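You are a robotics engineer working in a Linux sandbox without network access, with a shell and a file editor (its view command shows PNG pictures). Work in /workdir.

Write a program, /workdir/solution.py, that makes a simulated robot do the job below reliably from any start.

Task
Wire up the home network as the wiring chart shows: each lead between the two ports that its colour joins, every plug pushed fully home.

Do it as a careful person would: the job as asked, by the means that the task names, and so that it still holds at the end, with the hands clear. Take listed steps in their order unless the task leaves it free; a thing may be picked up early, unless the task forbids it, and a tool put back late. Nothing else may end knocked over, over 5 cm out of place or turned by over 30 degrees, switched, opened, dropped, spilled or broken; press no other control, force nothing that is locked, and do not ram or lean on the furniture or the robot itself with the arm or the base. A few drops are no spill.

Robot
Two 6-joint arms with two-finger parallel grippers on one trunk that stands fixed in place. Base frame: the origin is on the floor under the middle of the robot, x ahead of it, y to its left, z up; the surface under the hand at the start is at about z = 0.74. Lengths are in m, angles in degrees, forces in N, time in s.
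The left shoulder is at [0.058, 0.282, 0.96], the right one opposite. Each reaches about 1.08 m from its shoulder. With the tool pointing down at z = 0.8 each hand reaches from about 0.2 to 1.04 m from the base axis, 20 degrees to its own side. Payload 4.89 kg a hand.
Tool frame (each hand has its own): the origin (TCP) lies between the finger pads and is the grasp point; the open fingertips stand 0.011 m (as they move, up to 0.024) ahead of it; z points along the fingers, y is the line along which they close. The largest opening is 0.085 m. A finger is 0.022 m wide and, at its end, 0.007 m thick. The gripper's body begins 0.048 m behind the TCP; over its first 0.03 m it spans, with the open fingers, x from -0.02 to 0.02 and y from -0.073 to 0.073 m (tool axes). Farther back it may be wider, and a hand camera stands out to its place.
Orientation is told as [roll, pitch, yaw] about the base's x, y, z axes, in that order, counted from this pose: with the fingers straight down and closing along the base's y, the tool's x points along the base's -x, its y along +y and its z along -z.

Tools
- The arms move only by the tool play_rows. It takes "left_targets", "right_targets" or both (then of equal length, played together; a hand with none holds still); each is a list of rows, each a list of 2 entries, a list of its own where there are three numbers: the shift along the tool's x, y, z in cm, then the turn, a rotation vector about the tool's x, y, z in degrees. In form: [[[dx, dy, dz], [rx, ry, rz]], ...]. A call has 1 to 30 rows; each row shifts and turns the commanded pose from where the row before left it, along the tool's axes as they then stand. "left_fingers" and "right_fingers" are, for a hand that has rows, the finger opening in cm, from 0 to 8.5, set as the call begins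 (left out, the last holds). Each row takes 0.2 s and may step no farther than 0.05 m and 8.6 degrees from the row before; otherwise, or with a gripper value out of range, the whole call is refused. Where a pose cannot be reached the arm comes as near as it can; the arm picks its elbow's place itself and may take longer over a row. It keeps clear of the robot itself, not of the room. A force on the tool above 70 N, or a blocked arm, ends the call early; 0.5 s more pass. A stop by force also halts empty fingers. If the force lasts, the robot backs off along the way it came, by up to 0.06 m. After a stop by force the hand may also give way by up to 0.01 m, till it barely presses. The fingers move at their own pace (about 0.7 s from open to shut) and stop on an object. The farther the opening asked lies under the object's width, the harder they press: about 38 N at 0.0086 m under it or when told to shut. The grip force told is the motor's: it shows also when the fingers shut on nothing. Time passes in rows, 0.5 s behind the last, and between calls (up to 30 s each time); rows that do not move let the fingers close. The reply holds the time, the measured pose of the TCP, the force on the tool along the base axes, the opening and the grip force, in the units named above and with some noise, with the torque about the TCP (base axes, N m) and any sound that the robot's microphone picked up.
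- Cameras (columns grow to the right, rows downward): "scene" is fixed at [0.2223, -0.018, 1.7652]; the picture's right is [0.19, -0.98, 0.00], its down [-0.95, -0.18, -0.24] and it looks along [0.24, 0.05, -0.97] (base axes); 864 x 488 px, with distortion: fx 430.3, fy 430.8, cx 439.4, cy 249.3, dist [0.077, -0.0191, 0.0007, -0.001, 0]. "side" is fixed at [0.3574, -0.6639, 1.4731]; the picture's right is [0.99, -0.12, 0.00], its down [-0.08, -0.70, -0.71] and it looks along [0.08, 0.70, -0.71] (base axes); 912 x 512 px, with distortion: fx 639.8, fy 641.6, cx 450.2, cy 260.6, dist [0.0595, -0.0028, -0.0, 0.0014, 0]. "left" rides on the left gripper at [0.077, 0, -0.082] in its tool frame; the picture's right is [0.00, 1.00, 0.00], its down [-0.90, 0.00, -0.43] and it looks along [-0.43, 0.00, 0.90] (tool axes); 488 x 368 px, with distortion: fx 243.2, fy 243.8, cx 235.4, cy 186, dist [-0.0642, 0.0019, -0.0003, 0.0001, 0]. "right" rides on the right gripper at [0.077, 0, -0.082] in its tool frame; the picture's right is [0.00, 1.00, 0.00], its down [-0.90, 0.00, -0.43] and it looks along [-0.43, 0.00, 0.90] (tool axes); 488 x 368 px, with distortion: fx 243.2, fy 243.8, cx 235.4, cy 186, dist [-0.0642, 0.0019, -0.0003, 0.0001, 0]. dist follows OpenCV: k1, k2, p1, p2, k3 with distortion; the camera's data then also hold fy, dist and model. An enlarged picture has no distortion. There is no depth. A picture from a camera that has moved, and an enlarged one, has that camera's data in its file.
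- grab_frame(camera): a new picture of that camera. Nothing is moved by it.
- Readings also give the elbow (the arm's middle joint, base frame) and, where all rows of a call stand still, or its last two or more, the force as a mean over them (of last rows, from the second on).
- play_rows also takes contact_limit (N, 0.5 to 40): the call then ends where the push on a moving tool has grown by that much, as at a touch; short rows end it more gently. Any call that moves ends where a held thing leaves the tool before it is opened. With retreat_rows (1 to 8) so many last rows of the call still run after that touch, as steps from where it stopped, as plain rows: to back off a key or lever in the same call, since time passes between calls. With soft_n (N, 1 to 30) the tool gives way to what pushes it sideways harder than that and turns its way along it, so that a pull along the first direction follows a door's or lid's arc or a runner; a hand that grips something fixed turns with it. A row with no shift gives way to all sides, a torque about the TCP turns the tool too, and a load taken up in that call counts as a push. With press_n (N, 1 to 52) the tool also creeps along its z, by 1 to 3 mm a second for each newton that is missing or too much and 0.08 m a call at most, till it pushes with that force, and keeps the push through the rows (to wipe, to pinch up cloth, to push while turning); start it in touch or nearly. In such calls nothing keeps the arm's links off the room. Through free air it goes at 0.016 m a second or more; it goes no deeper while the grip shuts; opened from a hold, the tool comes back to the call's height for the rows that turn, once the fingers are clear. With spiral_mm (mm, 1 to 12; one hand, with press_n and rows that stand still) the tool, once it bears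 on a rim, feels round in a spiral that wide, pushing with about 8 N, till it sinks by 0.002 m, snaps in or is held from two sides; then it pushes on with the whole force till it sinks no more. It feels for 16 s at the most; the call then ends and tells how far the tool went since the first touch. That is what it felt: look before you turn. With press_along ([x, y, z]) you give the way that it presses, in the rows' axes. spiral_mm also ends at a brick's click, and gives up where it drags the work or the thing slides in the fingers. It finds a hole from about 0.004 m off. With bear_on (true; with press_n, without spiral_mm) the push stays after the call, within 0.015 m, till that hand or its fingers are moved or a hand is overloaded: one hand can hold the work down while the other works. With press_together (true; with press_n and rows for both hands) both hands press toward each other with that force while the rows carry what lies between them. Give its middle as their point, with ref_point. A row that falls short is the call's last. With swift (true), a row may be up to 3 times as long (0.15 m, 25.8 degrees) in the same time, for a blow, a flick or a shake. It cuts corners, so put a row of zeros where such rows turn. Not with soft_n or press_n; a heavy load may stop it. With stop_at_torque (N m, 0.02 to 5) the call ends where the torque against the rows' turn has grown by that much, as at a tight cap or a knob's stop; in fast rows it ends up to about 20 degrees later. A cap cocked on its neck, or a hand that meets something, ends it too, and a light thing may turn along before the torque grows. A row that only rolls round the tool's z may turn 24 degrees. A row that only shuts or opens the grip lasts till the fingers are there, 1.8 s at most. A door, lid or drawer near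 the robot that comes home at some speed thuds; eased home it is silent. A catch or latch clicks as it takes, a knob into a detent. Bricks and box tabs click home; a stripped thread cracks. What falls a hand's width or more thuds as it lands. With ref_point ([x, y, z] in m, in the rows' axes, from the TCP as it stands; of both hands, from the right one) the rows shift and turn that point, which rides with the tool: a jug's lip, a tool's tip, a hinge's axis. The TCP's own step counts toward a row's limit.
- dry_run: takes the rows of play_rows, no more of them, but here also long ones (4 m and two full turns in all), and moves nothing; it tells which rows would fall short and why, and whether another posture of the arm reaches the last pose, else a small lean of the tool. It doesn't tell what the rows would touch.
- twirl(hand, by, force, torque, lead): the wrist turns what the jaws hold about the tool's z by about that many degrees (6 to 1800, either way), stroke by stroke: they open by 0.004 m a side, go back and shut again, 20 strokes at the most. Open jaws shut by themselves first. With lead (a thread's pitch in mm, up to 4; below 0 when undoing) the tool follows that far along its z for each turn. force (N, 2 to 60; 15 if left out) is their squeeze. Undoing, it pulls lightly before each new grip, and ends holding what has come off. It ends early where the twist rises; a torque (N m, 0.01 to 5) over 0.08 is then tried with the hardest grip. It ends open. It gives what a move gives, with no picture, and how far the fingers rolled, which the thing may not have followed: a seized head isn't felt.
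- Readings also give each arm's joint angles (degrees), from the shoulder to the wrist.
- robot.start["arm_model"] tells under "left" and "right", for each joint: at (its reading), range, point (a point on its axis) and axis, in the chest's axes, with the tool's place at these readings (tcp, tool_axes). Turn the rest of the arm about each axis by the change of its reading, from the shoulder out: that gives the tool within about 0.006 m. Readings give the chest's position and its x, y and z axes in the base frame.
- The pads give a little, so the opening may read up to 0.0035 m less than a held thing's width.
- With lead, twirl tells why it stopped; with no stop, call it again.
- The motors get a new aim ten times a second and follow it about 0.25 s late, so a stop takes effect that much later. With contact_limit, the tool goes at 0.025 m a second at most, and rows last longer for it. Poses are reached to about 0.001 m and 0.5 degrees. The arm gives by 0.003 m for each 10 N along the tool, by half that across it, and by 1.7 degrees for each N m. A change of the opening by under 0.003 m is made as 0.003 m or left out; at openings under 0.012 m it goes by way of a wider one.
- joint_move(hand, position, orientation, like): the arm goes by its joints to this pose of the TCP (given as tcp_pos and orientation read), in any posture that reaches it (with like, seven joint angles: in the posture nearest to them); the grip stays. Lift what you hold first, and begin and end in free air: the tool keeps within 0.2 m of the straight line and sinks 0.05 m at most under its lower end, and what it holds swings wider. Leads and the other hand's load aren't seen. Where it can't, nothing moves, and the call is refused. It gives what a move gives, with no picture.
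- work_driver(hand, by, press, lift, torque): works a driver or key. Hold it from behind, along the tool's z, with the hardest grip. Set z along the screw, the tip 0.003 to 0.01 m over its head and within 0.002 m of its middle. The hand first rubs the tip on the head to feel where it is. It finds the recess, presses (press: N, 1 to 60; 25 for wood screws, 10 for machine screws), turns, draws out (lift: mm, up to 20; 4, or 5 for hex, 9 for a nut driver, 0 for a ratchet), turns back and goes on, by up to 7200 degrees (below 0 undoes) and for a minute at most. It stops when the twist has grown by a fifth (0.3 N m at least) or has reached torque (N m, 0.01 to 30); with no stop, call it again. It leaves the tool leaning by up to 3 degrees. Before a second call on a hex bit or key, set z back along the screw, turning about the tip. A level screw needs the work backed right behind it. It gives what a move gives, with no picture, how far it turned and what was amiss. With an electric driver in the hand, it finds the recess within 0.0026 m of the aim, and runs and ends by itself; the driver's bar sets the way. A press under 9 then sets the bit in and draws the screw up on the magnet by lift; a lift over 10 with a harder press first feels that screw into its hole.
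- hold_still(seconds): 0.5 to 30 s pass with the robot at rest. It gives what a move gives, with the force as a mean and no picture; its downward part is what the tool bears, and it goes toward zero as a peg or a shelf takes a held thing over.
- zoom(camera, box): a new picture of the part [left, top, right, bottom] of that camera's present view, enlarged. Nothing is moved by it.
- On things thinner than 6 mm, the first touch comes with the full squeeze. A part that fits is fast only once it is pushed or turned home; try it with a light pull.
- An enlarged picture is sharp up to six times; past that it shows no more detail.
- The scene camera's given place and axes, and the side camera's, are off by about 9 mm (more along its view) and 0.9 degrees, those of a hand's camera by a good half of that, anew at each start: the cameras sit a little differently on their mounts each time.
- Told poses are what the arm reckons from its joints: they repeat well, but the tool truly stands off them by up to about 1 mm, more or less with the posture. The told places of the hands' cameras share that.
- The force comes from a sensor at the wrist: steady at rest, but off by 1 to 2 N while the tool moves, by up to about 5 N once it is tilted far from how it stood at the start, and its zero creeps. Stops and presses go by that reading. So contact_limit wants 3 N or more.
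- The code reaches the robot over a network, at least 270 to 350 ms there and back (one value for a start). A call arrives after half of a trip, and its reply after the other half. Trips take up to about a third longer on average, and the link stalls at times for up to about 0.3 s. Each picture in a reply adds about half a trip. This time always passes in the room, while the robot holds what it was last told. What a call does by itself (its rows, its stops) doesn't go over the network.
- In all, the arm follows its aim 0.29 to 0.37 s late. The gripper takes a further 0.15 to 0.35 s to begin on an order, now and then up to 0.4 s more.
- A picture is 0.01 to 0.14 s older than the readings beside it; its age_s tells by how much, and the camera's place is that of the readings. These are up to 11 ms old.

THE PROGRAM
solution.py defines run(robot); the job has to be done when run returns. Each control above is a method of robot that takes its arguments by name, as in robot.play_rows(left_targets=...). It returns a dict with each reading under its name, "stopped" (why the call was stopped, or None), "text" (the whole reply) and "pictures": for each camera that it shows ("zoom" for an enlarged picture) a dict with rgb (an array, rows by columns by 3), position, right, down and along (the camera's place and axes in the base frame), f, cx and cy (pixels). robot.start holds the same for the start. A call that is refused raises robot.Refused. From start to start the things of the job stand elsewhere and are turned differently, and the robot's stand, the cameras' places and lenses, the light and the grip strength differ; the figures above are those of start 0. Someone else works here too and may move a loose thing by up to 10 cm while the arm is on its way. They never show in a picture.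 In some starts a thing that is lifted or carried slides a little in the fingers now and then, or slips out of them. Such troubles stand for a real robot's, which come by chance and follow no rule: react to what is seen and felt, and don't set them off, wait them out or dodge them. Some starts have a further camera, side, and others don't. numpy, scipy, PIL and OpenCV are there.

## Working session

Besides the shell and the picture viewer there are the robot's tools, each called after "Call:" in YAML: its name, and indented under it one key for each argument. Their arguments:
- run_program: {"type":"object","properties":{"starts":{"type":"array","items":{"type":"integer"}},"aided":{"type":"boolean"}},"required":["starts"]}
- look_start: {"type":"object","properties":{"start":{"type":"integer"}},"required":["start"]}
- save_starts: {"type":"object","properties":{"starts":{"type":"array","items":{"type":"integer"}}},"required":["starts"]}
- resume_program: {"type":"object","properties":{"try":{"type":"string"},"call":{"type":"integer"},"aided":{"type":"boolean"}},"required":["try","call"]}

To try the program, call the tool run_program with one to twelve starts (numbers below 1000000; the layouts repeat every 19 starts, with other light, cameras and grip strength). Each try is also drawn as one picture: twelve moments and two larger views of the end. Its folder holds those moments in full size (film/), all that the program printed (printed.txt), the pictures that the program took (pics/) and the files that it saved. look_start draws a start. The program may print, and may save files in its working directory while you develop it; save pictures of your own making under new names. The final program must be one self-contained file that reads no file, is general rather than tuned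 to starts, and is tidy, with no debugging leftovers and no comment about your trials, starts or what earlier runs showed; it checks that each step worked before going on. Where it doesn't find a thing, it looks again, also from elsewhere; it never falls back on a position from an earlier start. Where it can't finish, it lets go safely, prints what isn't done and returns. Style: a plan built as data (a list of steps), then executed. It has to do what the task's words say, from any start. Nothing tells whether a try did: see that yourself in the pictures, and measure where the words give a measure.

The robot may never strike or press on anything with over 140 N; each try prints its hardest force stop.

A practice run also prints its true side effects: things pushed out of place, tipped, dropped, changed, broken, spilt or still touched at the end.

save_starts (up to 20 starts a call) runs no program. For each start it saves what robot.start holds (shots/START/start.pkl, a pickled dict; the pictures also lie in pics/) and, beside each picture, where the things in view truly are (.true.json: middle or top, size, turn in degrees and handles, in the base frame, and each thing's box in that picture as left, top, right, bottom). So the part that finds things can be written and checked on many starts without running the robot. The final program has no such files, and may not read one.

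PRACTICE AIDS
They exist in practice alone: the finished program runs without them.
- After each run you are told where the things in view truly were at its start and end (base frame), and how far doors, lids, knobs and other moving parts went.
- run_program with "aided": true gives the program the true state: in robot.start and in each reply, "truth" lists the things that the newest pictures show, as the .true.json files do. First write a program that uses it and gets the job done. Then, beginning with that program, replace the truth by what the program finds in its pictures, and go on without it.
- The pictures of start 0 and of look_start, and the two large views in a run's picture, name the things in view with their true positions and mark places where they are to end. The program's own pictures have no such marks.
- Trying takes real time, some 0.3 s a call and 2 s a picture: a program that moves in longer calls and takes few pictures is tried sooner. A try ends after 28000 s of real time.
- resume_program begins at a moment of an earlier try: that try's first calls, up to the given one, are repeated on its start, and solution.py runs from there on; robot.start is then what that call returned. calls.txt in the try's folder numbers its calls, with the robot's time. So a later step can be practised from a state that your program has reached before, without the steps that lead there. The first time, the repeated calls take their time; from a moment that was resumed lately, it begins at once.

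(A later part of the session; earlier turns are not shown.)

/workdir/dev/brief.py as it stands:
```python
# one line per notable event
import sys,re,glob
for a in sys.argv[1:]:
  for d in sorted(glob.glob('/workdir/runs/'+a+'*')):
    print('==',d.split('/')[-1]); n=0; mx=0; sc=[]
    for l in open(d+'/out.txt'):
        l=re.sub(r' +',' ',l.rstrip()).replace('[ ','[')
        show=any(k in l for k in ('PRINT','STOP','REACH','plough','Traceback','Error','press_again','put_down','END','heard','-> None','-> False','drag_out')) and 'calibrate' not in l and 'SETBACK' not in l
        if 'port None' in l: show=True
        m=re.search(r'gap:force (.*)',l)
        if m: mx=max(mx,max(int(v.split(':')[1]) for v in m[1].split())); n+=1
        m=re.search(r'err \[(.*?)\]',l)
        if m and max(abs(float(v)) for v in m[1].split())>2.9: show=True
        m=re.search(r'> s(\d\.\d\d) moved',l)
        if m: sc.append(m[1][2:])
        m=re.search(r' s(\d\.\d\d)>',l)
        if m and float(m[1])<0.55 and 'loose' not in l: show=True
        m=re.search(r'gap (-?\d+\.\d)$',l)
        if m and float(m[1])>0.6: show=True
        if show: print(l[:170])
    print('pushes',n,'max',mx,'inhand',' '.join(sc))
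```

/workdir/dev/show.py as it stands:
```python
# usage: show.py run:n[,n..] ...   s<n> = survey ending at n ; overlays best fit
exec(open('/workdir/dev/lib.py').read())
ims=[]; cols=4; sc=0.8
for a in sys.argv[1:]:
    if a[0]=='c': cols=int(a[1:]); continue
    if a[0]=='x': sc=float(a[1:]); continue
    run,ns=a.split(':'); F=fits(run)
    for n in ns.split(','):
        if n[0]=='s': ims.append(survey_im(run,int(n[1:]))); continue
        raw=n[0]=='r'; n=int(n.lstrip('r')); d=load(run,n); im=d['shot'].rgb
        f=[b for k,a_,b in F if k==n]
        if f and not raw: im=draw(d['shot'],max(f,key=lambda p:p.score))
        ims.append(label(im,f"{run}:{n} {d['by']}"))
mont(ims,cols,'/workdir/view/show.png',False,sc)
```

Call:
run_program:
  starts: [0,11,15]
  aided: true

```text
start 0: the program ran to its end; ended at 1106 s after 521 calls; force stops 0; side effects: none; picture: runs/011_start0/film.png
truly, at the start (base frame, m): black lead middle [0.382, 0.101, 0.742]; black plug middle [0.42, 0.237, 0.746], turned -24.0 degrees; black plug middle [0.456, 0.221, 0.746], turned -24.0 degrees; red lead middle [0.402, -0.049, 0.744]; red plug middle [0.347, -0.18, 0.746], turned 163.0 degrees; red plug middle [0.383, -0.187, 0.746], turned 170.0 degrees; white lead middle [0.273, 0.115, 0.742]; white plug middle [0.302, 0.253, 0.745], turned -20.0 degrees; white plug middle [0.34, 0.239, 0.746], turned -20.0 degrees; blue lead middle [0.454, -0.152, 0.742]; blue plug middle [0.518, -0.28, 0.746], turned -146.0 degrees; blue plug middle [0.551, -0.256, 0.746], turned -146.0 degrees; yellow lead middle [0.568, 0.095, 0.742]; yellow plug middle [0.561, 0.234, 0.746], turned 4.0 degrees; yellow plug middle [0.601, 0.236, 0.746], turned 4.0 degrees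; wiring chart middle [0.839, 0.015, 0.948], turned -90.0 degrees
truly, at the end (base frame, m): black lead middle [0.467, 0.216, 0.762]; black plug middle [0.595, 0.15, 0.786], turned -90.0 degrees; black plug middle [0.595, 0.277, 0.786], turned -89.0 degrees; red lead middle [0.467, 0.039, 0.762]; red plug middle [0.595, 0.105, 0.786], turned -90.0 degrees; red plug middle [0.595, -0.015, 0.786], turned -90.0 degrees; white lead middle [0.517, -0.087, 0.77]; white plug middle [0.594, 0.06, 0.786], turned -89.0 degrees; white plug middle [0.595, -0.22, 0.786], turned -90.0 degrees; blue lead middle [0.512, 0.042, 0.761]; blue plug middle [0.596, 0.233, 0.786], turned -90.0 degrees; blue plug middle [0.596, -0.058, 0.786], turned -89.0 degrees; yellow lead middle [0.513, -0.121, 0.761]; yellow plug middle [0.596, -0.262, 0.786], turned -91.0 degrees; yellow plug middle [0.596, -0.102, 0.786], turned -90.0 degrees; folded red t-shirt middle [0.444, 0.511, 0.792], turned -90.0 degrees
draw_out yellow: no plug where one seemed to lie
not done: []

start 11: the program ran to its end; ended at 1390 s after 709 calls; force stops 2, the hardest at 74 N; side effects: none; picture: runs/011_start11/film.png
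truly, at the start (base frame, m): black lead middle [0.57, 0.132, 0.742]; black plug middle [0.574, 0.273, 0.746], turned -10.0 degrees; black plug middle [0.613, 0.266, 0.746], turned -10.0 degrees; red lead middle [0.432, -0.071, 0.742]; red plug middle [0.38, -0.203, 0.746], turned 167.0 degrees; red plug middle [0.419, -0.212, 0.746], turned 167.0 degrees; white lead middle [0.367, 0.208, 0.742]; white plug middle [0.354, 0.349, 0.745], turned -3.0 degrees; white plug middle [0.394, 0.347, 0.746], turned -3.0 degrees; blue lead middle [0.63, -0.079, 0.742]; blue plug middle [0.601, -0.209, 0.746], turned 158.0 degrees; blue plug middle [0.638, -0.224, 0.746], turned 158.0 degrees; yellow lead middle [0.461, 0.225, 0.742]; yellow plug middle [0.505, 0.361, 0.746], turned -26.0 degrees; yellow plug middle [0.541, 0.344, 0.746], turned -26.0 degrees; spacer middle [0.398, -0.291, 0.746], turned 90.0 degrees
truly, at the end (base frame, m): black lead middle [0.523, 0.262, 0.757]; black plug middle [0.642, 0.202, 0.75], turned -127.0 degrees; black plug middle [0.645, 0.327, 0.786], turned -90.0 degrees; red lead middle [0.516, 0.091, 0.761]; red plug middle [0.645, 0.155, 0.786], turned -90.0 degrees; red plug middle [0.645, 0.035, 0.786], turned -91.0 degrees; white lead middle [0.571, -0.037, 0.768]; white plug middle [0.644, 0.11, 0.786], turned -90.0 degrees; white plug middle [0.645, -0.17, 0.786], turned -90.0 degrees; blue lead middle [0.596, 0.127, 0.766]; blue plug middle [0.646, 0.283, 0.786], turned -90.0 degrees; blue plug middle [0.646, -0.008, 0.786], turned -90.0 degrees; yellow lead middle [0.525, -0.126, 0.757]; yellow plug middle [0.646, -0.212, 0.786], turned -90.0 degrees; yellow plug middle [0.646, -0.052, 0.786], turned -90.0 degrees; heat sink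 middle [0.381, -0.62, 0.76], turned -90.0 degrees
draw_out blue: no plug where one seemed to lie
connect black, modem POWER: the plug has moved
connect black, battery 12 V: the plug did not stay in
connect black, battery 12 V: no plug where one seemed to lie
connect black, battery 12 V: no plug where one seemed to lie
connect black, battery 12 V: no plug where one seemed to lie
connect black, battery 12 V: no plug where one seemed to lie
connect black, battery 12 V: no plug where one seemed to lie
connect black, battery 12 V: no plug where one seemed to lie
connect black, battery 12 V: no plug where one seemed to lie
connect yellow, drive LAN: the plug was laid down for a new grip
connect black, battery 12 V: no plug where one seemed to lie
connect black, battery 12 V: no plug where one seemed to lie
connect black, battery 12 V: no plug where one seemed to lie
connect black, battery 12 V: no plug where one seemed to lie
connect black, battery 12 V: no plug where one seemed to lie
connect black, battery 12 V: no plug where one seemed to lie
connect black, battery 12 V: no plug where one seemed to lie
connect black, battery 12 V: no plug where one seemed to lie
not done: [('connect', 'black', 'battery 12 V')]

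start 15: the program ran to its end; ended at 1223 s after 610 calls; force stops 0; side effects: none; picture: runs/011_start15/film.png
truly, at the start (base frame, m): black lead middle [0.586, 0.134, 0.742]; black plug middle [0.581, 0.275, 0.746], turned -6.0 degrees; black plug middle [0.621, 0.271, 0.746], turned -6.0 degrees; red lead middle [0.369, 0.016, 0.742]; red plug middle [0.384, -0.125, 0.746], turned -166.0 degrees; red plug middle [0.423, -0.114, 0.746], turned -166.0 degrees; white lead middle [0.392, 0.174, 0.744]; white plug middle [0.409, 0.314, 0.745], turned -14.0 degrees; white plug middle [0.447, 0.304, 0.746], turned -13.0 degrees; blue lead middle [0.638, 0.023, 0.742]; blue plug middle [0.617, -0.119, 0.746], turned 180.0 degrees; blue plug middle [0.657, -0.119, 0.746], turned 180.0 degrees; yellow lead middle [0.606, 0.224, 0.744]; yellow plug middle [0.573, 0.362, 0.746], turned 2.0 degrees; yellow plug middle [0.613, 0.364, 0.746], turned 2.0 degrees; folded red t-shirt middle [0.544, 0.561, 0.792], turned -90.0 degrees
truly, at the end (base frame, m): black lead middle [0.579, 0.213, 0.778]; black plug middle [0.695, 0.327, 0.786], turned -89.0 degrees; black plug middle [0.694, 0.2, 0.786], turned -89.0 degrees; red lead middle [0.566, 0.091, 0.764]; red plug middle [0.695, 0.155, 0.786], turned -90.0 degrees; red plug middle [0.695, 0.035, 0.786], turned -90.0 degrees; white lead middle [0.617, -0.037, 0.768]; white plug middle [0.694, 0.11, 0.786], turned -89.0 degrees; white plug middle [0.695, -0.17, 0.786], turned -90.0 degrees; blue lead middle [0.611, 0.139, 0.768]; blue plug middle [0.696, 0.283, 0.786], turned -89.0 degrees; blue plug middle [0.696, -0.008, 0.786], turned -91.0 degrees; yellow lead middle [0.564, -0.087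, 0.749]; yellow plug middle [0.604, -0.18, 0.751], turned -10.0 degrees; yellow plug middle [0.696, -0.052, 0.786], turned -90.0 degrees
connect black, modem POWER: the plug was laid down for a new grip
connect yellow, drive LAN: the plug was laid down for a new grip
connect yellow, drive LAN: no plug where one seemed to lie
connect yellow, drive LAN: no plug where one seemed to lie
connect yellow, drive LAN: no plug where one seemed to lie
connect yellow, drive LAN: no plug where one seemed to lie
connect yellow, drive LAN: no plug where one seemed to lie
connect yellow, drive LAN: no plug where one seemed to lie
connect yellow, drive LAN: no plug where one seemed to lie
connect yellow, drive LAN: no plug where one seemed to lie
connect yellow, drive LAN: no plug where one seemed to lie
connect yellow, drive LAN: no plug where one seemed to lie
connect yellow, drive LAN: no plug where one seemed to lie
connect yellow, drive LAN: no plug where one seemed to lie
connect yellow, drive LAN: no plug where one seemed to lie
connect yellow, drive LAN: no plug where one seemed to lie
connect yellow, drive LAN: no plug where one seemed to lie
not done: [('connect', 'yellow', 'drive LAN')]
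```

```bash
cd /workdir; python dev/brief.py 011
```

```text
== 011_start0
[122 c66 p30] drag_out left 0.1050 -> <blue lan [490.9 -277.8 746.5] [-0. -0. -56.4] s0.90>
[144 c76 p32] drag_out left 0.0720 -> <blue lan [523.7 -254.1 746.5] [0. -0. -55.6] s0.90>
[176 c91 p38] drag_out left 0.1050 -> <yellow lan [500.9 232. 746.5] [-0. 0. 94.2] s0.94>
[199 c101 p40] drag_out left 0.1050 -> <yellow lan [487.8 231.4 746.5] [-0. -0. 109.7] s0.87>
[222 c111 p42] drag_out left 0.0720 -> <yellow lan [588.8 208.5 746.5] [-0. 0. 93.9] s0.69>
[248 c121 p44] drag_out left 0.0720 -> <yellow lan [534.1 216.6 746.5] [0. 0. 100.2] s0.86>
[254 c125 p46] PRINT draw_out yellow: no plug where one seemed to lie
[289 c141 p52] drag_out left 0.0720 -> <yellow lan [527.1 223.1 746.5] [-0. 0. 107.8] s0.70>
[475 c226 p78] drag_out right 0.0977 -> <blue lan [495.7 -267.1 746. ] [-0. -0. -48.5] s0.93>
[496 c236 p80] drag_out right 0.1153 -> <blue lan [478.2 -270.8 746. ] [0. -0. -61.7] s0.73>
[501 c240 p82] plough 0.013
[933 c440 p134] REACH right hand out of reach, approached as far as the arm can: row 24 (row 24: the arm would meet the other arm; short by 0.021 m and 2.0 degrees)
[969 c452 p138] port None
[1047 c484 p147] port None
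[1099 c519 p158] PRINT not done: []
[1106 c521 p158] END real 1382
pushes 11 max 37 inhand 89 74 71 83 71 78 87 90 66 52
== 011_start11
[121 c66 p30] drag_out left 0.1050 -> <black barrel [541.4 272.3 746.1] [-0. -0. 80.3] s0.66>
[144 c76 p32] drag_out left 0.0720 -> <black barrel [576. 265.2 746.1] [-0. -0. 80.2] s0.64>
[180 c95 p40] drag_out left 0.1050 -> <blue lan [548.1 -208.2 746.6] [-0. -0. -111.7] s0.79>
[186 c99 p42] PRINT draw_out blue: no plug where one seemed to lie
[221 c115 p48] drag_out left 0.1050 -> <blue lan [544.4 -209. 746.6] [0. -0. -115.] s0.59>
[261 c131 p52] drag_out right 0.0720 -> <blue lan [581.8 -221.6 746.4] [0. -0. -112.2] s0.90>
[444 c215 p78] drag_out left 0.0953 -> <black barrel [549.5 269.1 746.1] [0. -0. 92.2] s0.66>
[468 c225 p80] drag_out left 0.1087 -> <black barrel [536. 269.4 746.1] [-0. -0. 94.4] s0.65>
[473 c229 p82] plough 0.013
[488 c236 p83] PRINT connect black, modem POWER: the plug has moved
[566 c279 p98] plough 0.013
[585 c287 p99] pick left -> <grip [14.28 0. -19.89] p1.3 roll0> w 0.012 z 28.9 s0.37 err [2.4 -9.5 -1.7] yaw 7.8 tilt 95
[599 c291 p100] check_grip left -> <grip [14.31 -0.07 -19.9 ] p1.3 roll0> s0.23 moved [0. -0.1 -0. ] [0. 0.1 -0. ] err [-10.6 -0.4 -1.7] yaw -0.0 tilt 96
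[599 c291 p100] port None
[618 c301 p100] STOP stopped in row 3 (left hand): the force on the tool passed its limit at 74 N (the readings are from after the stop); the commanded pose is now the me
[626 c308 p102] plug_in_port left black battery 12 V -> None
[626 c308 p102] PRINT connect black, battery 12 V: the plug did not stay in
[640 c318 p108] PRINT connect black, battery 12 V: no plug where one seemed to lie
[655 c328 p114] PRINT connect black, battery 12 V: no plug where one seemed to lie
[669 c338 p120] PRINT connect black, battery 12 V: no plug where one seemed to lie
[683 c348 p126] PRINT connect black, battery 12 V: no plug where one seemed to lie
[698 c358 p132] PRINT connect black, battery 12 V: no plug where one seemed to lie
[713 c368 p138] PRINT connect black, battery 12 V: no plug where one seemed to lie
[728 c378 p144] PRINT connect black, battery 12 V: no plug where one seemed to lie
[864 c431 p161] check_grip right -> None s0.11 moved [-0.2 -0. -0. ] [0. -0.1 -0. ] err [1.1 -0.4 -0.5] yaw 0.2 tilt 90
[864 c431 p161] insert right drive LAN -> False
[882 c437 p161] put_down right [0.5823 -0.2113 0.7471] -0.0286 -> None
[882 c437 p161] PRINT connect yellow, drive LAN: the plug was laid down for a new grip
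[884 c438 p161] heard thud
[988 c489 p178] port None
[1091 c541 p192] REACH right hand out of reach, approached as far as the arm can: row 12 (row 12: the arm would meet the other arm; short by 0.027 m and 5.0 degrees)
[1128 c553 p196] port None
[1260 c622 p219] PRINT connect black, battery 12 V: no plug where one seemed to lie
[1274 c632 p225] PRINT connect black, battery 12 V: no plug where one seemed to lie
[1288 c642 p231] PRINT connect black, battery 12 V: no plug where one seemed to lie
[1302 c652 p237] PRINT connect black, battery 12 V: no plug where one seemed to lie
[1316 c662 p243] examine left -> <black barrel [642.9 200.3 746.1] [0. 0. -39.3] s0.50> err [0.8 -1.6 -3.9] yaw -1.3 tilt 70
[1328 c667 p243] STOP stopped in row 3 (left hand): the force on the tool passed its limit at 70 N (the readings are from after the stop); the commanded pose is now the m
[1330 c668 p243] drag_out left 0.0720 -> <black barrel [583.3 200.4 746.1] [0. 0. -39.3] s0.50>
[1335 c672 p245] examine left <black barrel [583.3 200.4 746.1] [0. 0. -39.3] s0.50> SETBACK no plug where one seemed to lie
[1335 c672 p245] PRINT connect black, battery 12 V: no plug where one seemed to lie
[1349 c682 p251] PRINT connect black, battery 12 V: no plug where one seemed to lie
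[1363 c692 p257] PRINT connect black, battery 12 V: no plug where one seemed to lie
[1377 c702 p263] PRINT connect black, battery 12 V: no plug where one seemed to lie
[1384 c707 p265] PRINT not done: [('connect', 'black', 'battery 12 V')]
[1390 c709 p265] END real 1751
pushes 10 max 64 inhand 56 47 33 23 78 79 73 78 52 34
== 011_start15
[125 c66 p30] drag_out left 0.1050 -> <blue lan [589.3 -118.1 745.9] [-0. -0. -90.5] s0.95>
[148 c76 p32] drag_out left 0.0720 -> <blue lan [624. -118.1 745.9] [-0. -0. -90.4] s0.92>
[161 c85 p38] plough 0.013
[297 c149 p56] examine left -> <black barrel [621.7 272.2 745.4] [0. -0. 81.9] s0.51> err [0.7 1.1 -0.6] yaw -2.1 tilt 90
[313 c155 p56] drag_out left 0.1008 -> <black barrel [594. 272.2 745.4] [0. -0. 81.9] s0.51>
[319 c159 p58] plough 0.0
[337 c167 p59] pick left -> <grip [13.96 -0. -19.16] p0.1 roll0> w 0.0119 z 25.1 s0.41 err [0. 5.1 -0.6] yaw 0.8 tilt 90
[350 c171 p60] check_grip left -> None s0.14 moved [0.1 -0.2 0. ] [0. 0.2 0.2] err [4.9 -0.2 -0.6] yaw 0.3 tilt 90
[350 c171 p60] insert left modem POWER -> False
[372 c177 p60] put_down left [0.5426 0.3287 0.7464] -0.0647 -> None
[372 c177 p60] PRINT connect black, modem POWER: the plug was laid down for a new grip
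[447 c219 p75] examine left -> <black barrel [518.7 397.4 745.4] [0. -0. 69.8] s0.71> err [0.7 -1.7 -3.6] yaw -1.2 tilt 76
[447 c219 p75] plough 0.0
[467 c228 p76] pick left -> <grip [15.32 -0. -18.94] p0.0 roll0> w 0.0119 z 27.4 s0.73 err [0.8 -1.4 -3.6] yaw -1.4 tilt 76
[486 c232 p77] check_grip left -> <grip [15.63 0. -18.9 ] p0.1 roll0> s0.23 moved [0.3 0. 0. ] [-0. 0.1 -0. ] err [0.2 -0. -3.5] yaw -0.3 tilt 76
[646 c300 p95] check_grip right -> None s0.61 moved [0.5 -0.3 -0. ] [0.1 0.3 0.1] err [-0.3 0.2 0.1] yaw 0.3 tilt 83
[646 c300 p95] insert right drive LAN -> False
[664 c306 p95] put_down right [0.632 -0.2114 0.7464] 0.0294 -> None
[664 c306 p95] PRINT connect yellow, drive LAN: the plug was laid down for a new grip
[677 c316 p101] PRINT connect yellow, drive LAN: no plug where one seemed to lie
[692 c326 p107] PRINT connect yellow, drive LAN: no plug where one seemed to lie
[707 c336 p113] PRINT connect yellow, drive LAN: no plug where one seemed to lie
[722 c346 p119] PRINT connect yellow, drive LAN: no plug where one seemed to lie
[736 c356 p125] PRINT connect yellow, drive LAN: no plug where one seemed to lie
[751 c366 p131] PRINT connect yellow, drive LAN: no plug where one seemed to lie
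[766 c376 p137] PRINT connect yellow, drive LAN: no plug where one seemed to lie
[817 c396 p145] port None
[1080 c517 p179] PRINT connect yellow, drive LAN: no plug where one seemed to lie
[1095 c527 p185] PRINT connect yellow, drive LAN: no plug where one seemed to lie
[1110 c537 p191] PRINT connect yellow, drive LAN: no plug where one seemed to lie
[1124 c547 p197] PRINT connect yellow, drive LAN: no plug where one seemed to lie
[1139 c557 p203] PRINT connect yellow, drive LAN: no plug where one seemed to lie
[1154 c567 p209] PRINT connect yellow, drive LAN: no plug where one seemed to lie
[1169 c577 p215] PRINT connect yellow, drive LAN: no plug where one seemed to lie
[1184 c587 p221] PRINT connect yellow, drive LAN: no plug where one seemed to lie
[1216 c608 p230] PRINT not done: [('connect', 'yellow', 'drive LAN')]
[1223 c610 p230] END real 1628
pushes 9 max 45 inhand 61 63 24 23 54 63 77 75 55
```

```bash
cd /workdir; python dev/show.py 011/11:r82,83,r98,99,100,102,108,243 011/15:r56,r58,59,60,r75,95,100,101 c4 x0.8; cp view/show.png view/s1.png; python dev/show.py 011/0:40,42,44,r46,52,r80,r82,83 011/11:40,r42,48,161 c4 x0.8; grep -h -E "p(95|10[01])\]" runs/011_start15/out.txt | cut -c1-200;  grep -h -E "p100\]" runs/011_start11/out.txt | cut -c1-220
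```

```text
[  646 c300 p95]  check_grip right  -> None s0.61 moved [ 0.5 -0.3 -0. ] [0.1 0.3 0.1] err [-0.3  0.2  0.1] yaw 0.3 tilt 83
[  646 c300 p95] insert right drive LAN -> False 
[  664 c306 p95] put_down right [ 0.632  -0.2114  0.7464] 0.0294 -> None 
[  664 c306 p95] PRINT connect yellow, drive LAN: the plug was laid down for a new grip
[  677 c316 p101] examine right <yellow lan [ 607.1 -181.1  747.2] [ 0.  0. 80.] s0.91> SETBACK no plug where one seemed to lie
[  677 c316 p101] PRINT connect yellow, drive LAN: no plug where one seemed to lie
[  599 c291 p100]  check_grip left  -> <grip [ 14.31  -0.07 -19.9 ] p1.3 roll0> s0.23 moved [ 0.  -0.1 -0. ] [ 0.   0.1 -0. ] err [-10.6  -0.4  -1.7] yaw -0.0 tilt 96
[  599 c291 p100]    port None
[  618 c301 p100]    STOP stopped in row 3 (left hand): the force on the tool passed its limit at 74 N (the readings are from after the stop); the commanded pose is now the mea
[  618 c301 p100]      stop at [644.5 199.1 792.8] [-6.7  1.9  2.8] w 0.012
[  619 c302 p100]    push dy,dz [0.2 5.1] [-0.1 12.8] gap:force 16.6:38 13.0:41 6.4:41 2.8:38 -0.7:42 -1.4:52 -1.6:64 -1.8:7 -1.8:6
[  623 c304 p100] insert left battery 12 V -> True 
```

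View /workdir/view/s1.png

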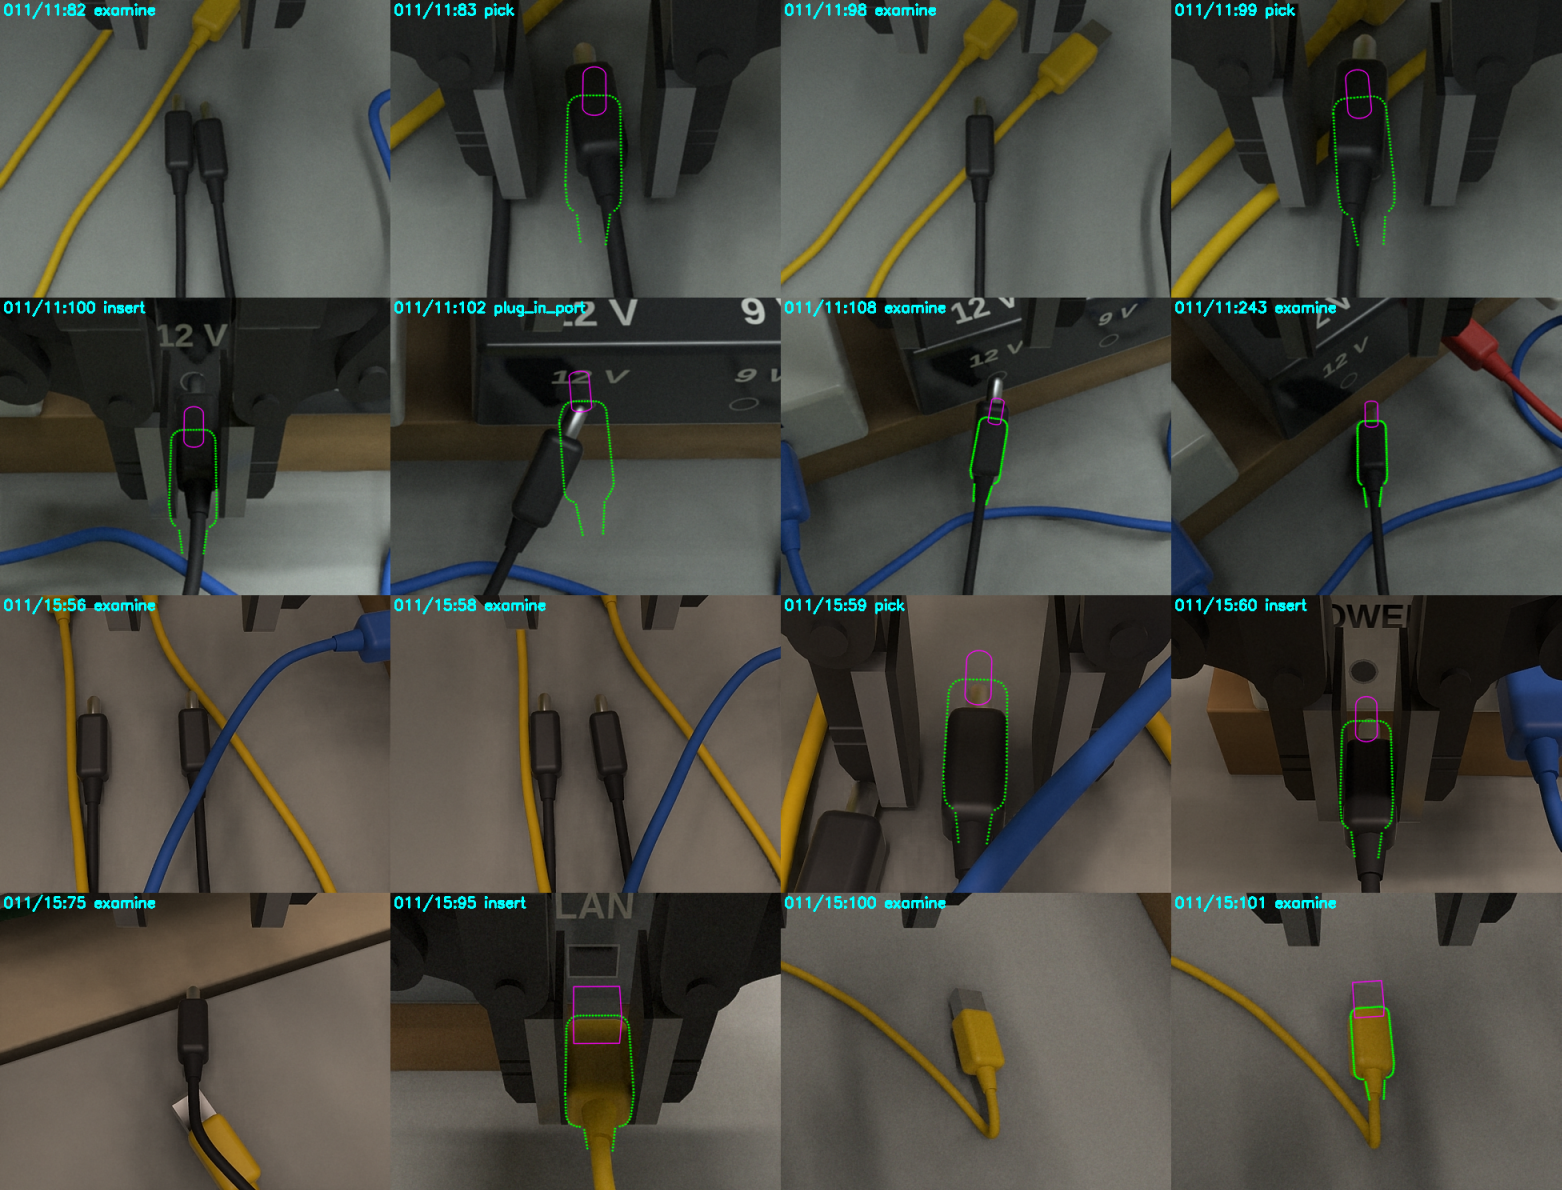

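View /workdir/view/show.png

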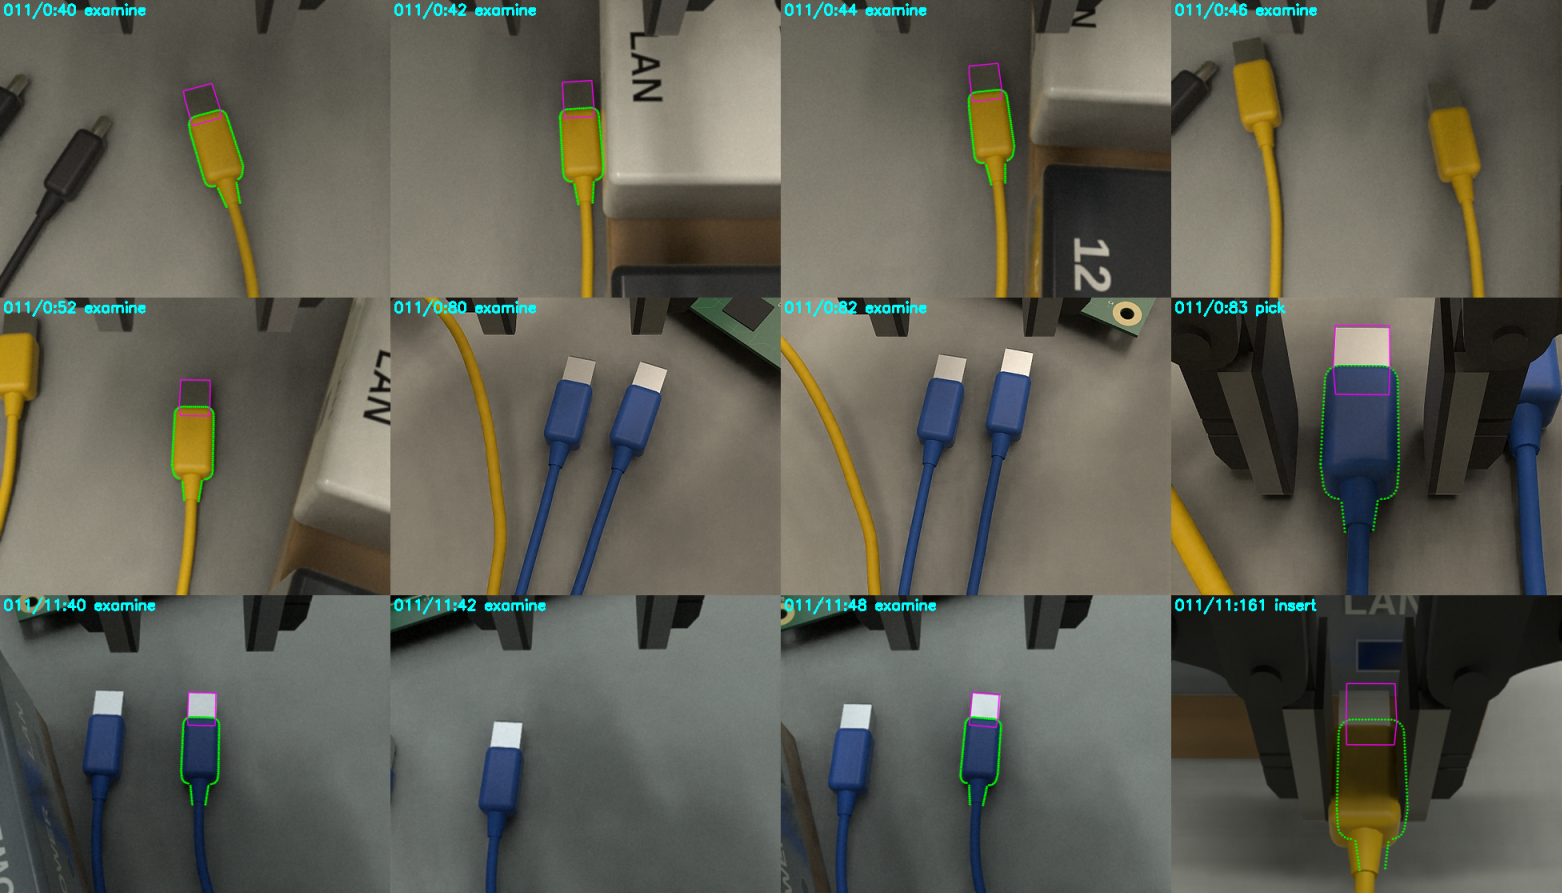

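```bash
cd /workdir; ls; wc -l src/*.py; cat src/10_head.py src/20_robot.py
```

```text
__pycache__
dev
pics
runs
shots
solution.py
src
start0
view
   57 src/10_head.py
  183 src/20_robot.py
  148 src/30_rack.py
  203 src/40_plugs.py
  298 src/50_hand.py
  219 src/60_job.py
 1108 total
"""Wire up the home network: five leads, ten plugs, as the wiring chart shows.

The hands find the row of devices, calibrate their cameras on its ports, and then work
through a plan of one step per port: find the plug, pick it up, push it home, check it.
Lengths are in m, angles in degrees and forces in N.
"""
import math
from dataclasses import dataclass, field, replace

import cv2
import numpy as np
from scipy.optimize import least_squares
from scipy.spatial.transform import Rotation

# ---------------------------------------------------------------- the job and its parts

CHART = {
    "black": ("battery 12 V", "modem POWER"),
    "red": ("battery 9 V", "router POWER"),
    "white": ("battery USB", "drive POWER"),
    "blue": ("modem LAN", "router WAN"),
    "yellow": ("router LAN 1", "drive LAN"),
}

# Each device: its left and right end along the row, its height and depth, its grey value.
DEVICES = {
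    "modem": (0.2985, 0.191, 0.071, 0.076, 0.9),
    "battery": (0.169, 0.021, 0.077, 0.086, 0.12),
    "router": (0.0035, -0.184, 0.071, 0.086, 0.9),
    "drive": (-0.2015, -0.3005, 0.080, 0.076, 0.35),
}

# Each port: its place along the row and the kind of plug that it takes.
PORTS = {
    "modem POWER": (0.2674, "barrel"),
    "modem LAN": (0.2234, "lan"),
    "battery 12 V": (0.1403, "barrel"),
    "battery 9 V": (0.0953, "barrel"),
    "battery USB": (0.0501, "usb"),
    "router POWER": (-0.0246, "barrel"),
    "router WAN": (-0.0679, "lan"),
    "router LAN 1": (-0.1118, "lan"),
    "router LAN 2": (-0.1548, "lan"),
    "drive POWER": (-0.2296, "barrel"),
    "drive LAN": (-0.2718, "lan"),
}
PORT_HEIGHT = 0.046
PORT_MARKS = {"barrel": (0.0073, 0.0073), "lan": (0.0137, 0.0100), "usb": (0.0143, 0.0068)}
TABLE_Z = 0.74

# Each kind of plug: the length, width and height of its body and of its metal tip.
BODY_LENGTH = 0.0265
BODIES = {"barrel": (BODY_LENGTH, 0.012, 0.012), "lan": (BODY_LENGTH, 0.015, 0.013), "usb": (BODY_LENGTH, 0.017, 0.010)}
TIPS = {"barrel": (0.010, 0.0055, 0.0055), "lan": (0.012, 0.0117, 0.008), "usb": (0.009, 0.012, 0.0045)}
ROUNDING = 0.003
BOOT_RADII = (0.0039, 0.0026)
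BOOT_LENGTH = 0.010

# ---------------------------------------------------------------- arms and cameras

TOOL_DOWN = np.diag([-1.0, 1.0, -1.0])
CAMERA_AT = np.array([0.077, 0.0, -0.082])
CAMERA_TILT = 25.5
CAMERA_AXES = Rotation.from_euler("y", -CAMERA_TILT, degrees=True).as_matrix() @ np.array(
    [[0.0, -1.0, 0.0], [1.0, 0.0, 0.0], [0.0, 0.0, 1.0]])
UP = np.array([0.0, 0.0, 1.0])
STILL = [[0.0, 0.0, 0.0], [0.0, 0.0, 0.0]]


class Setback(Exception):
    """An action did not work; the step may be tried again."""


def turned(angles):
    """The rotation matrix of [roll, pitch, yaw]."""
    return Rotation.from_euler("xyz", angles, degrees=True).as_matrix()


def heading(yaw):
    return np.array([math.cos(math.radians(yaw)), math.sin(math.radians(yaw)), 0.0])


def wrapped(angle):
    return (angle + 180.0) % 360.0 - 180.0


@dataclass
class Shot:
    """A picture without distortion, and the camera that took it."""
    rgb: np.ndarray
    origin: np.ndarray
    axes: np.ndarray
    focal: float
    centre: np.ndarray

    def remounted(self, mount):
        """The same picture with the camera shifted and turned on its mount."""
        return replace(self, origin=self.origin + self.axes @ mount[:3],
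                       axes=self.axes @ Rotation.from_rotvec(mount[3:]).as_matrix())

    def project(self, points):
        local = (points - self.origin) @ self.axes
        return self.centre + self.focal * local[..., :2] / np.maximum(local[..., 2:], 1e-3)

    def holds(self, pixels, margin=1.0):
        size = np.array(self.rgb.shape[1::-1])
        return np.all((pixels > margin) & (pixels < size - 1 - margin), axis=-1)

    def sample(self, grid):
        """The colours at a grid of points, and which of them are in view."""
        pixels = self.project(grid).astype(np.float32)
        return cv2.remap(self.rgb, pixels, None, cv2.INTER_LINEAR, borderMode=cv2.BORDER_REPLICATE), self.holds(pixels)


class Hand:
    """One arm: its readings, the pose that it was last told, and its camera."""

    def __init__(self, robot, side):
        self.robot, self.side = robot, side
        self.sign = 1.0 if side == "left" else -1.0
        self.base = np.array(robot.start["arm_model"][side]["point"][0][:2])
        self.shoulder_z = robot.start["chest position"][2]
        self.lens = robot.start["pictures"][side]
        self.mount, self.rack, self.white = np.zeros(6), None, np.ones(3)
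        self.angles = np.zeros(3)
        self.read(robot.start)
        self.rest()

    def read(self, reply):
        self.pos = np.array(reply[self.side + "_tcp_pos"])
        self.angles = self.angles + wrapped(np.array(reply[self.side + "_orientation"]) - self.angles)
        self.force = np.array(reply[self.side + "_ft_force"])
        self.width = reply[self.side + "_gripper_width"]
        self.squeeze = reply[self.side + "_finger_force"]
        self.heard = str(reply.get("heard", ""))
        self.stopped = reply["stopped"]

    def rest(self):
        """Take the measured pose as the commanded one, as the robot does after a stop."""
        self.aim, self.aim_angles = self.pos.copy(), self.angles.copy()

    @property
    def axes(self):
        return turned(self.angles) @ TOOL_DOWN

    def play(self, rows, fingers=None, **options):
        options[self.side + "_targets"] = rows
        if fingers is not None:
            options[self.side + "_fingers"] = 100.0 * fingers
        reply = self.robot.play_rows(**options)
        self.angles = self.aim_angles.copy()
        self.read(reply)
        if self.stopped or "out of reach" in reply["text"]:
            self.stopped = self.stopped or "out of reach"
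            self.rest()
        return not self.stopped

    def go(self, pos, angles=None, fingers=None, step=0.04, settle=0, **options):
        """Move in a straight line; tell whether the move ran to its end."""
        start = np.r_[self.aim, self.aim_angles]
        change = np.r_[pos, self.aim_angles if angles is None else angles] - start
        count = max(1, math.ceil(max(np.linalg.norm(change[:3]) / step, np.abs(change[3:]).sum() / 8.0) - 1e-6))
        poses = start + np.outer(np.minimum(np.arange(count + settle + 1) / count, 1.0), change)
        frames = turned(poses[:, 3:]) @ TOOL_DOWN
        rows = [[(100.0 * frames[i].T @ (poses[i + 1, :3] - poses[i, :3])).tolist(),
                 Rotation.from_matrix(frames[i].T @ frames[i + 1]).as_rotvec(degrees=True).tolist()]
                for i in range(count + settle)]
        chunk = min(30, math.ceil(150.0 * count / max(abs(change[5]), 1.0)))
        for first in range(0, len(rows), chunk):
            last = min(first + chunk, len(rows))
            self.aim, self.aim_angles = poses[last, :3], poses[last, 3:]
            if not self.play(rows[first:last], fingers, **options):
                return False
        return True

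    def travel(self, pos, angles, **options):
        """Move like go, but round the space that is too near to the shoulder."""
        middle, turn = (self.aim + pos) / 2, (self.aim_angles + angles) / 2
        outward = np.r_[middle[:2] - self.base, 0.0]
        if np.linalg.norm(outward) < 0.4 and self.slack(middle, turn) < 0.015:
            if not self.go(middle + 0.06 * outward / np.linalg.norm(outward), turn, **options):
                return False
        return self.go(pos, angles, **options)

    def shift(self, by, **options):
        return self.go(self.aim + by, **options)

    def trim(self, pos, angles, lead):
        """Step on by lead towards a pose, taking out what the measured pose is off to the sides."""
        miss = pos - self.pos
        along = lead / np.linalg.norm(lead)
        lean = np.asarray(angles) - self.angles
        self.go(self.aim + miss - 0.3 * (miss - (miss @ along) * along), self.aim_angles + 0.5 * lean * (np.abs(lean) > 0.3), step=0.002)

    def grip(self, opening):
        self.play([STILL] * 4, opening)
        return self.width

    def arm_heading(self, wrist):
        offset = np.asarray(wrist)[:2] - self.base
        aside = math.asin(min(1.0, 0.134 / np.linalg.norm(offset)))
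        return math.degrees(math.atan2(offset[1], offset[0]) + self.sign * aside)

    def slack(self, pos, angles):
        """How far the wrist is from the ends of its range in this pose; below 0 it is out of reach."""
        along = -turned(angles)[:, 2]
        wrist = pos - 0.242 * along
        facing = self.arm_heading(wrist)
        link = np.cross(along, heading(facing + 90.0))
        joint = wrist - 0.1 * link / np.linalg.norm(link)
        span = math.hypot((joint[:2] - self.base) @ heading(facing)[:2], joint[2] - self.shoulder_z)
        return min(span - 0.17, 0.79 - span, 0.01 * (168.0 - abs(angles[2] - facing)))

    def yaw_for(self, pos, yaw):
        """The tool's yaw that is nearest to this one within the wrist's range."""
        facing = self.arm_heading(pos)
        return facing + float(np.clip(wrapped(yaw - facing), -165.0, 165.0))

    def look(self, target, zoom):
        """An enlarged picture around a point."""
        lens = self.lens
        local = (self.axes @ CAMERA_AXES).T @ (target - self.pos - self.axes @ CAMERA_AT) - self.mount[:3]
        slope = local[:2] / local[2]
        middle = np.array([lens["cx"], lens["cy"]]) + lens["f"] * slope * (1.0 + lens["dist"][0] * min(slope @ slope, 1.5))
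        size = np.array(lens["rgb"].shape[1::-1], float)
        half = size / (2.0 * zoom)
        middle = np.clip(middle, half, size - half)
        box = [int(round(value)) for value in (*(middle - half), *(middle + half))]
        picture = self.robot.zoom(camera=self.side, box=box)["pictures"]["zoom"]
        axes = Rotation.from_matrix(np.array([picture["right"], picture["down"], picture["along"]]).T).as_matrix()
        shot = Shot(picture["rgb"].astype(np.float32), np.array(picture["position"]), axes,
                    picture["f"], np.array([picture["cx"], picture["cy"]]))
        return shot.remounted(self.mount)


def view_pose(target, distance, tilt, yaw, pitch=None):
    """The tool pose from which the camera sees a point, tilted from the vertical by so much."""
    angles = np.array([0.0, CAMERA_TILT - tilt if pitch is None else pitch, yaw])
    sight = math.sin(math.radians(tilt)) * heading(yaw) - math.cos(math.radians(tilt)) * UP
    return target - distance * sight - turned(angles) @ TOOL_DOWN @ CAMERA_AT, angles
```

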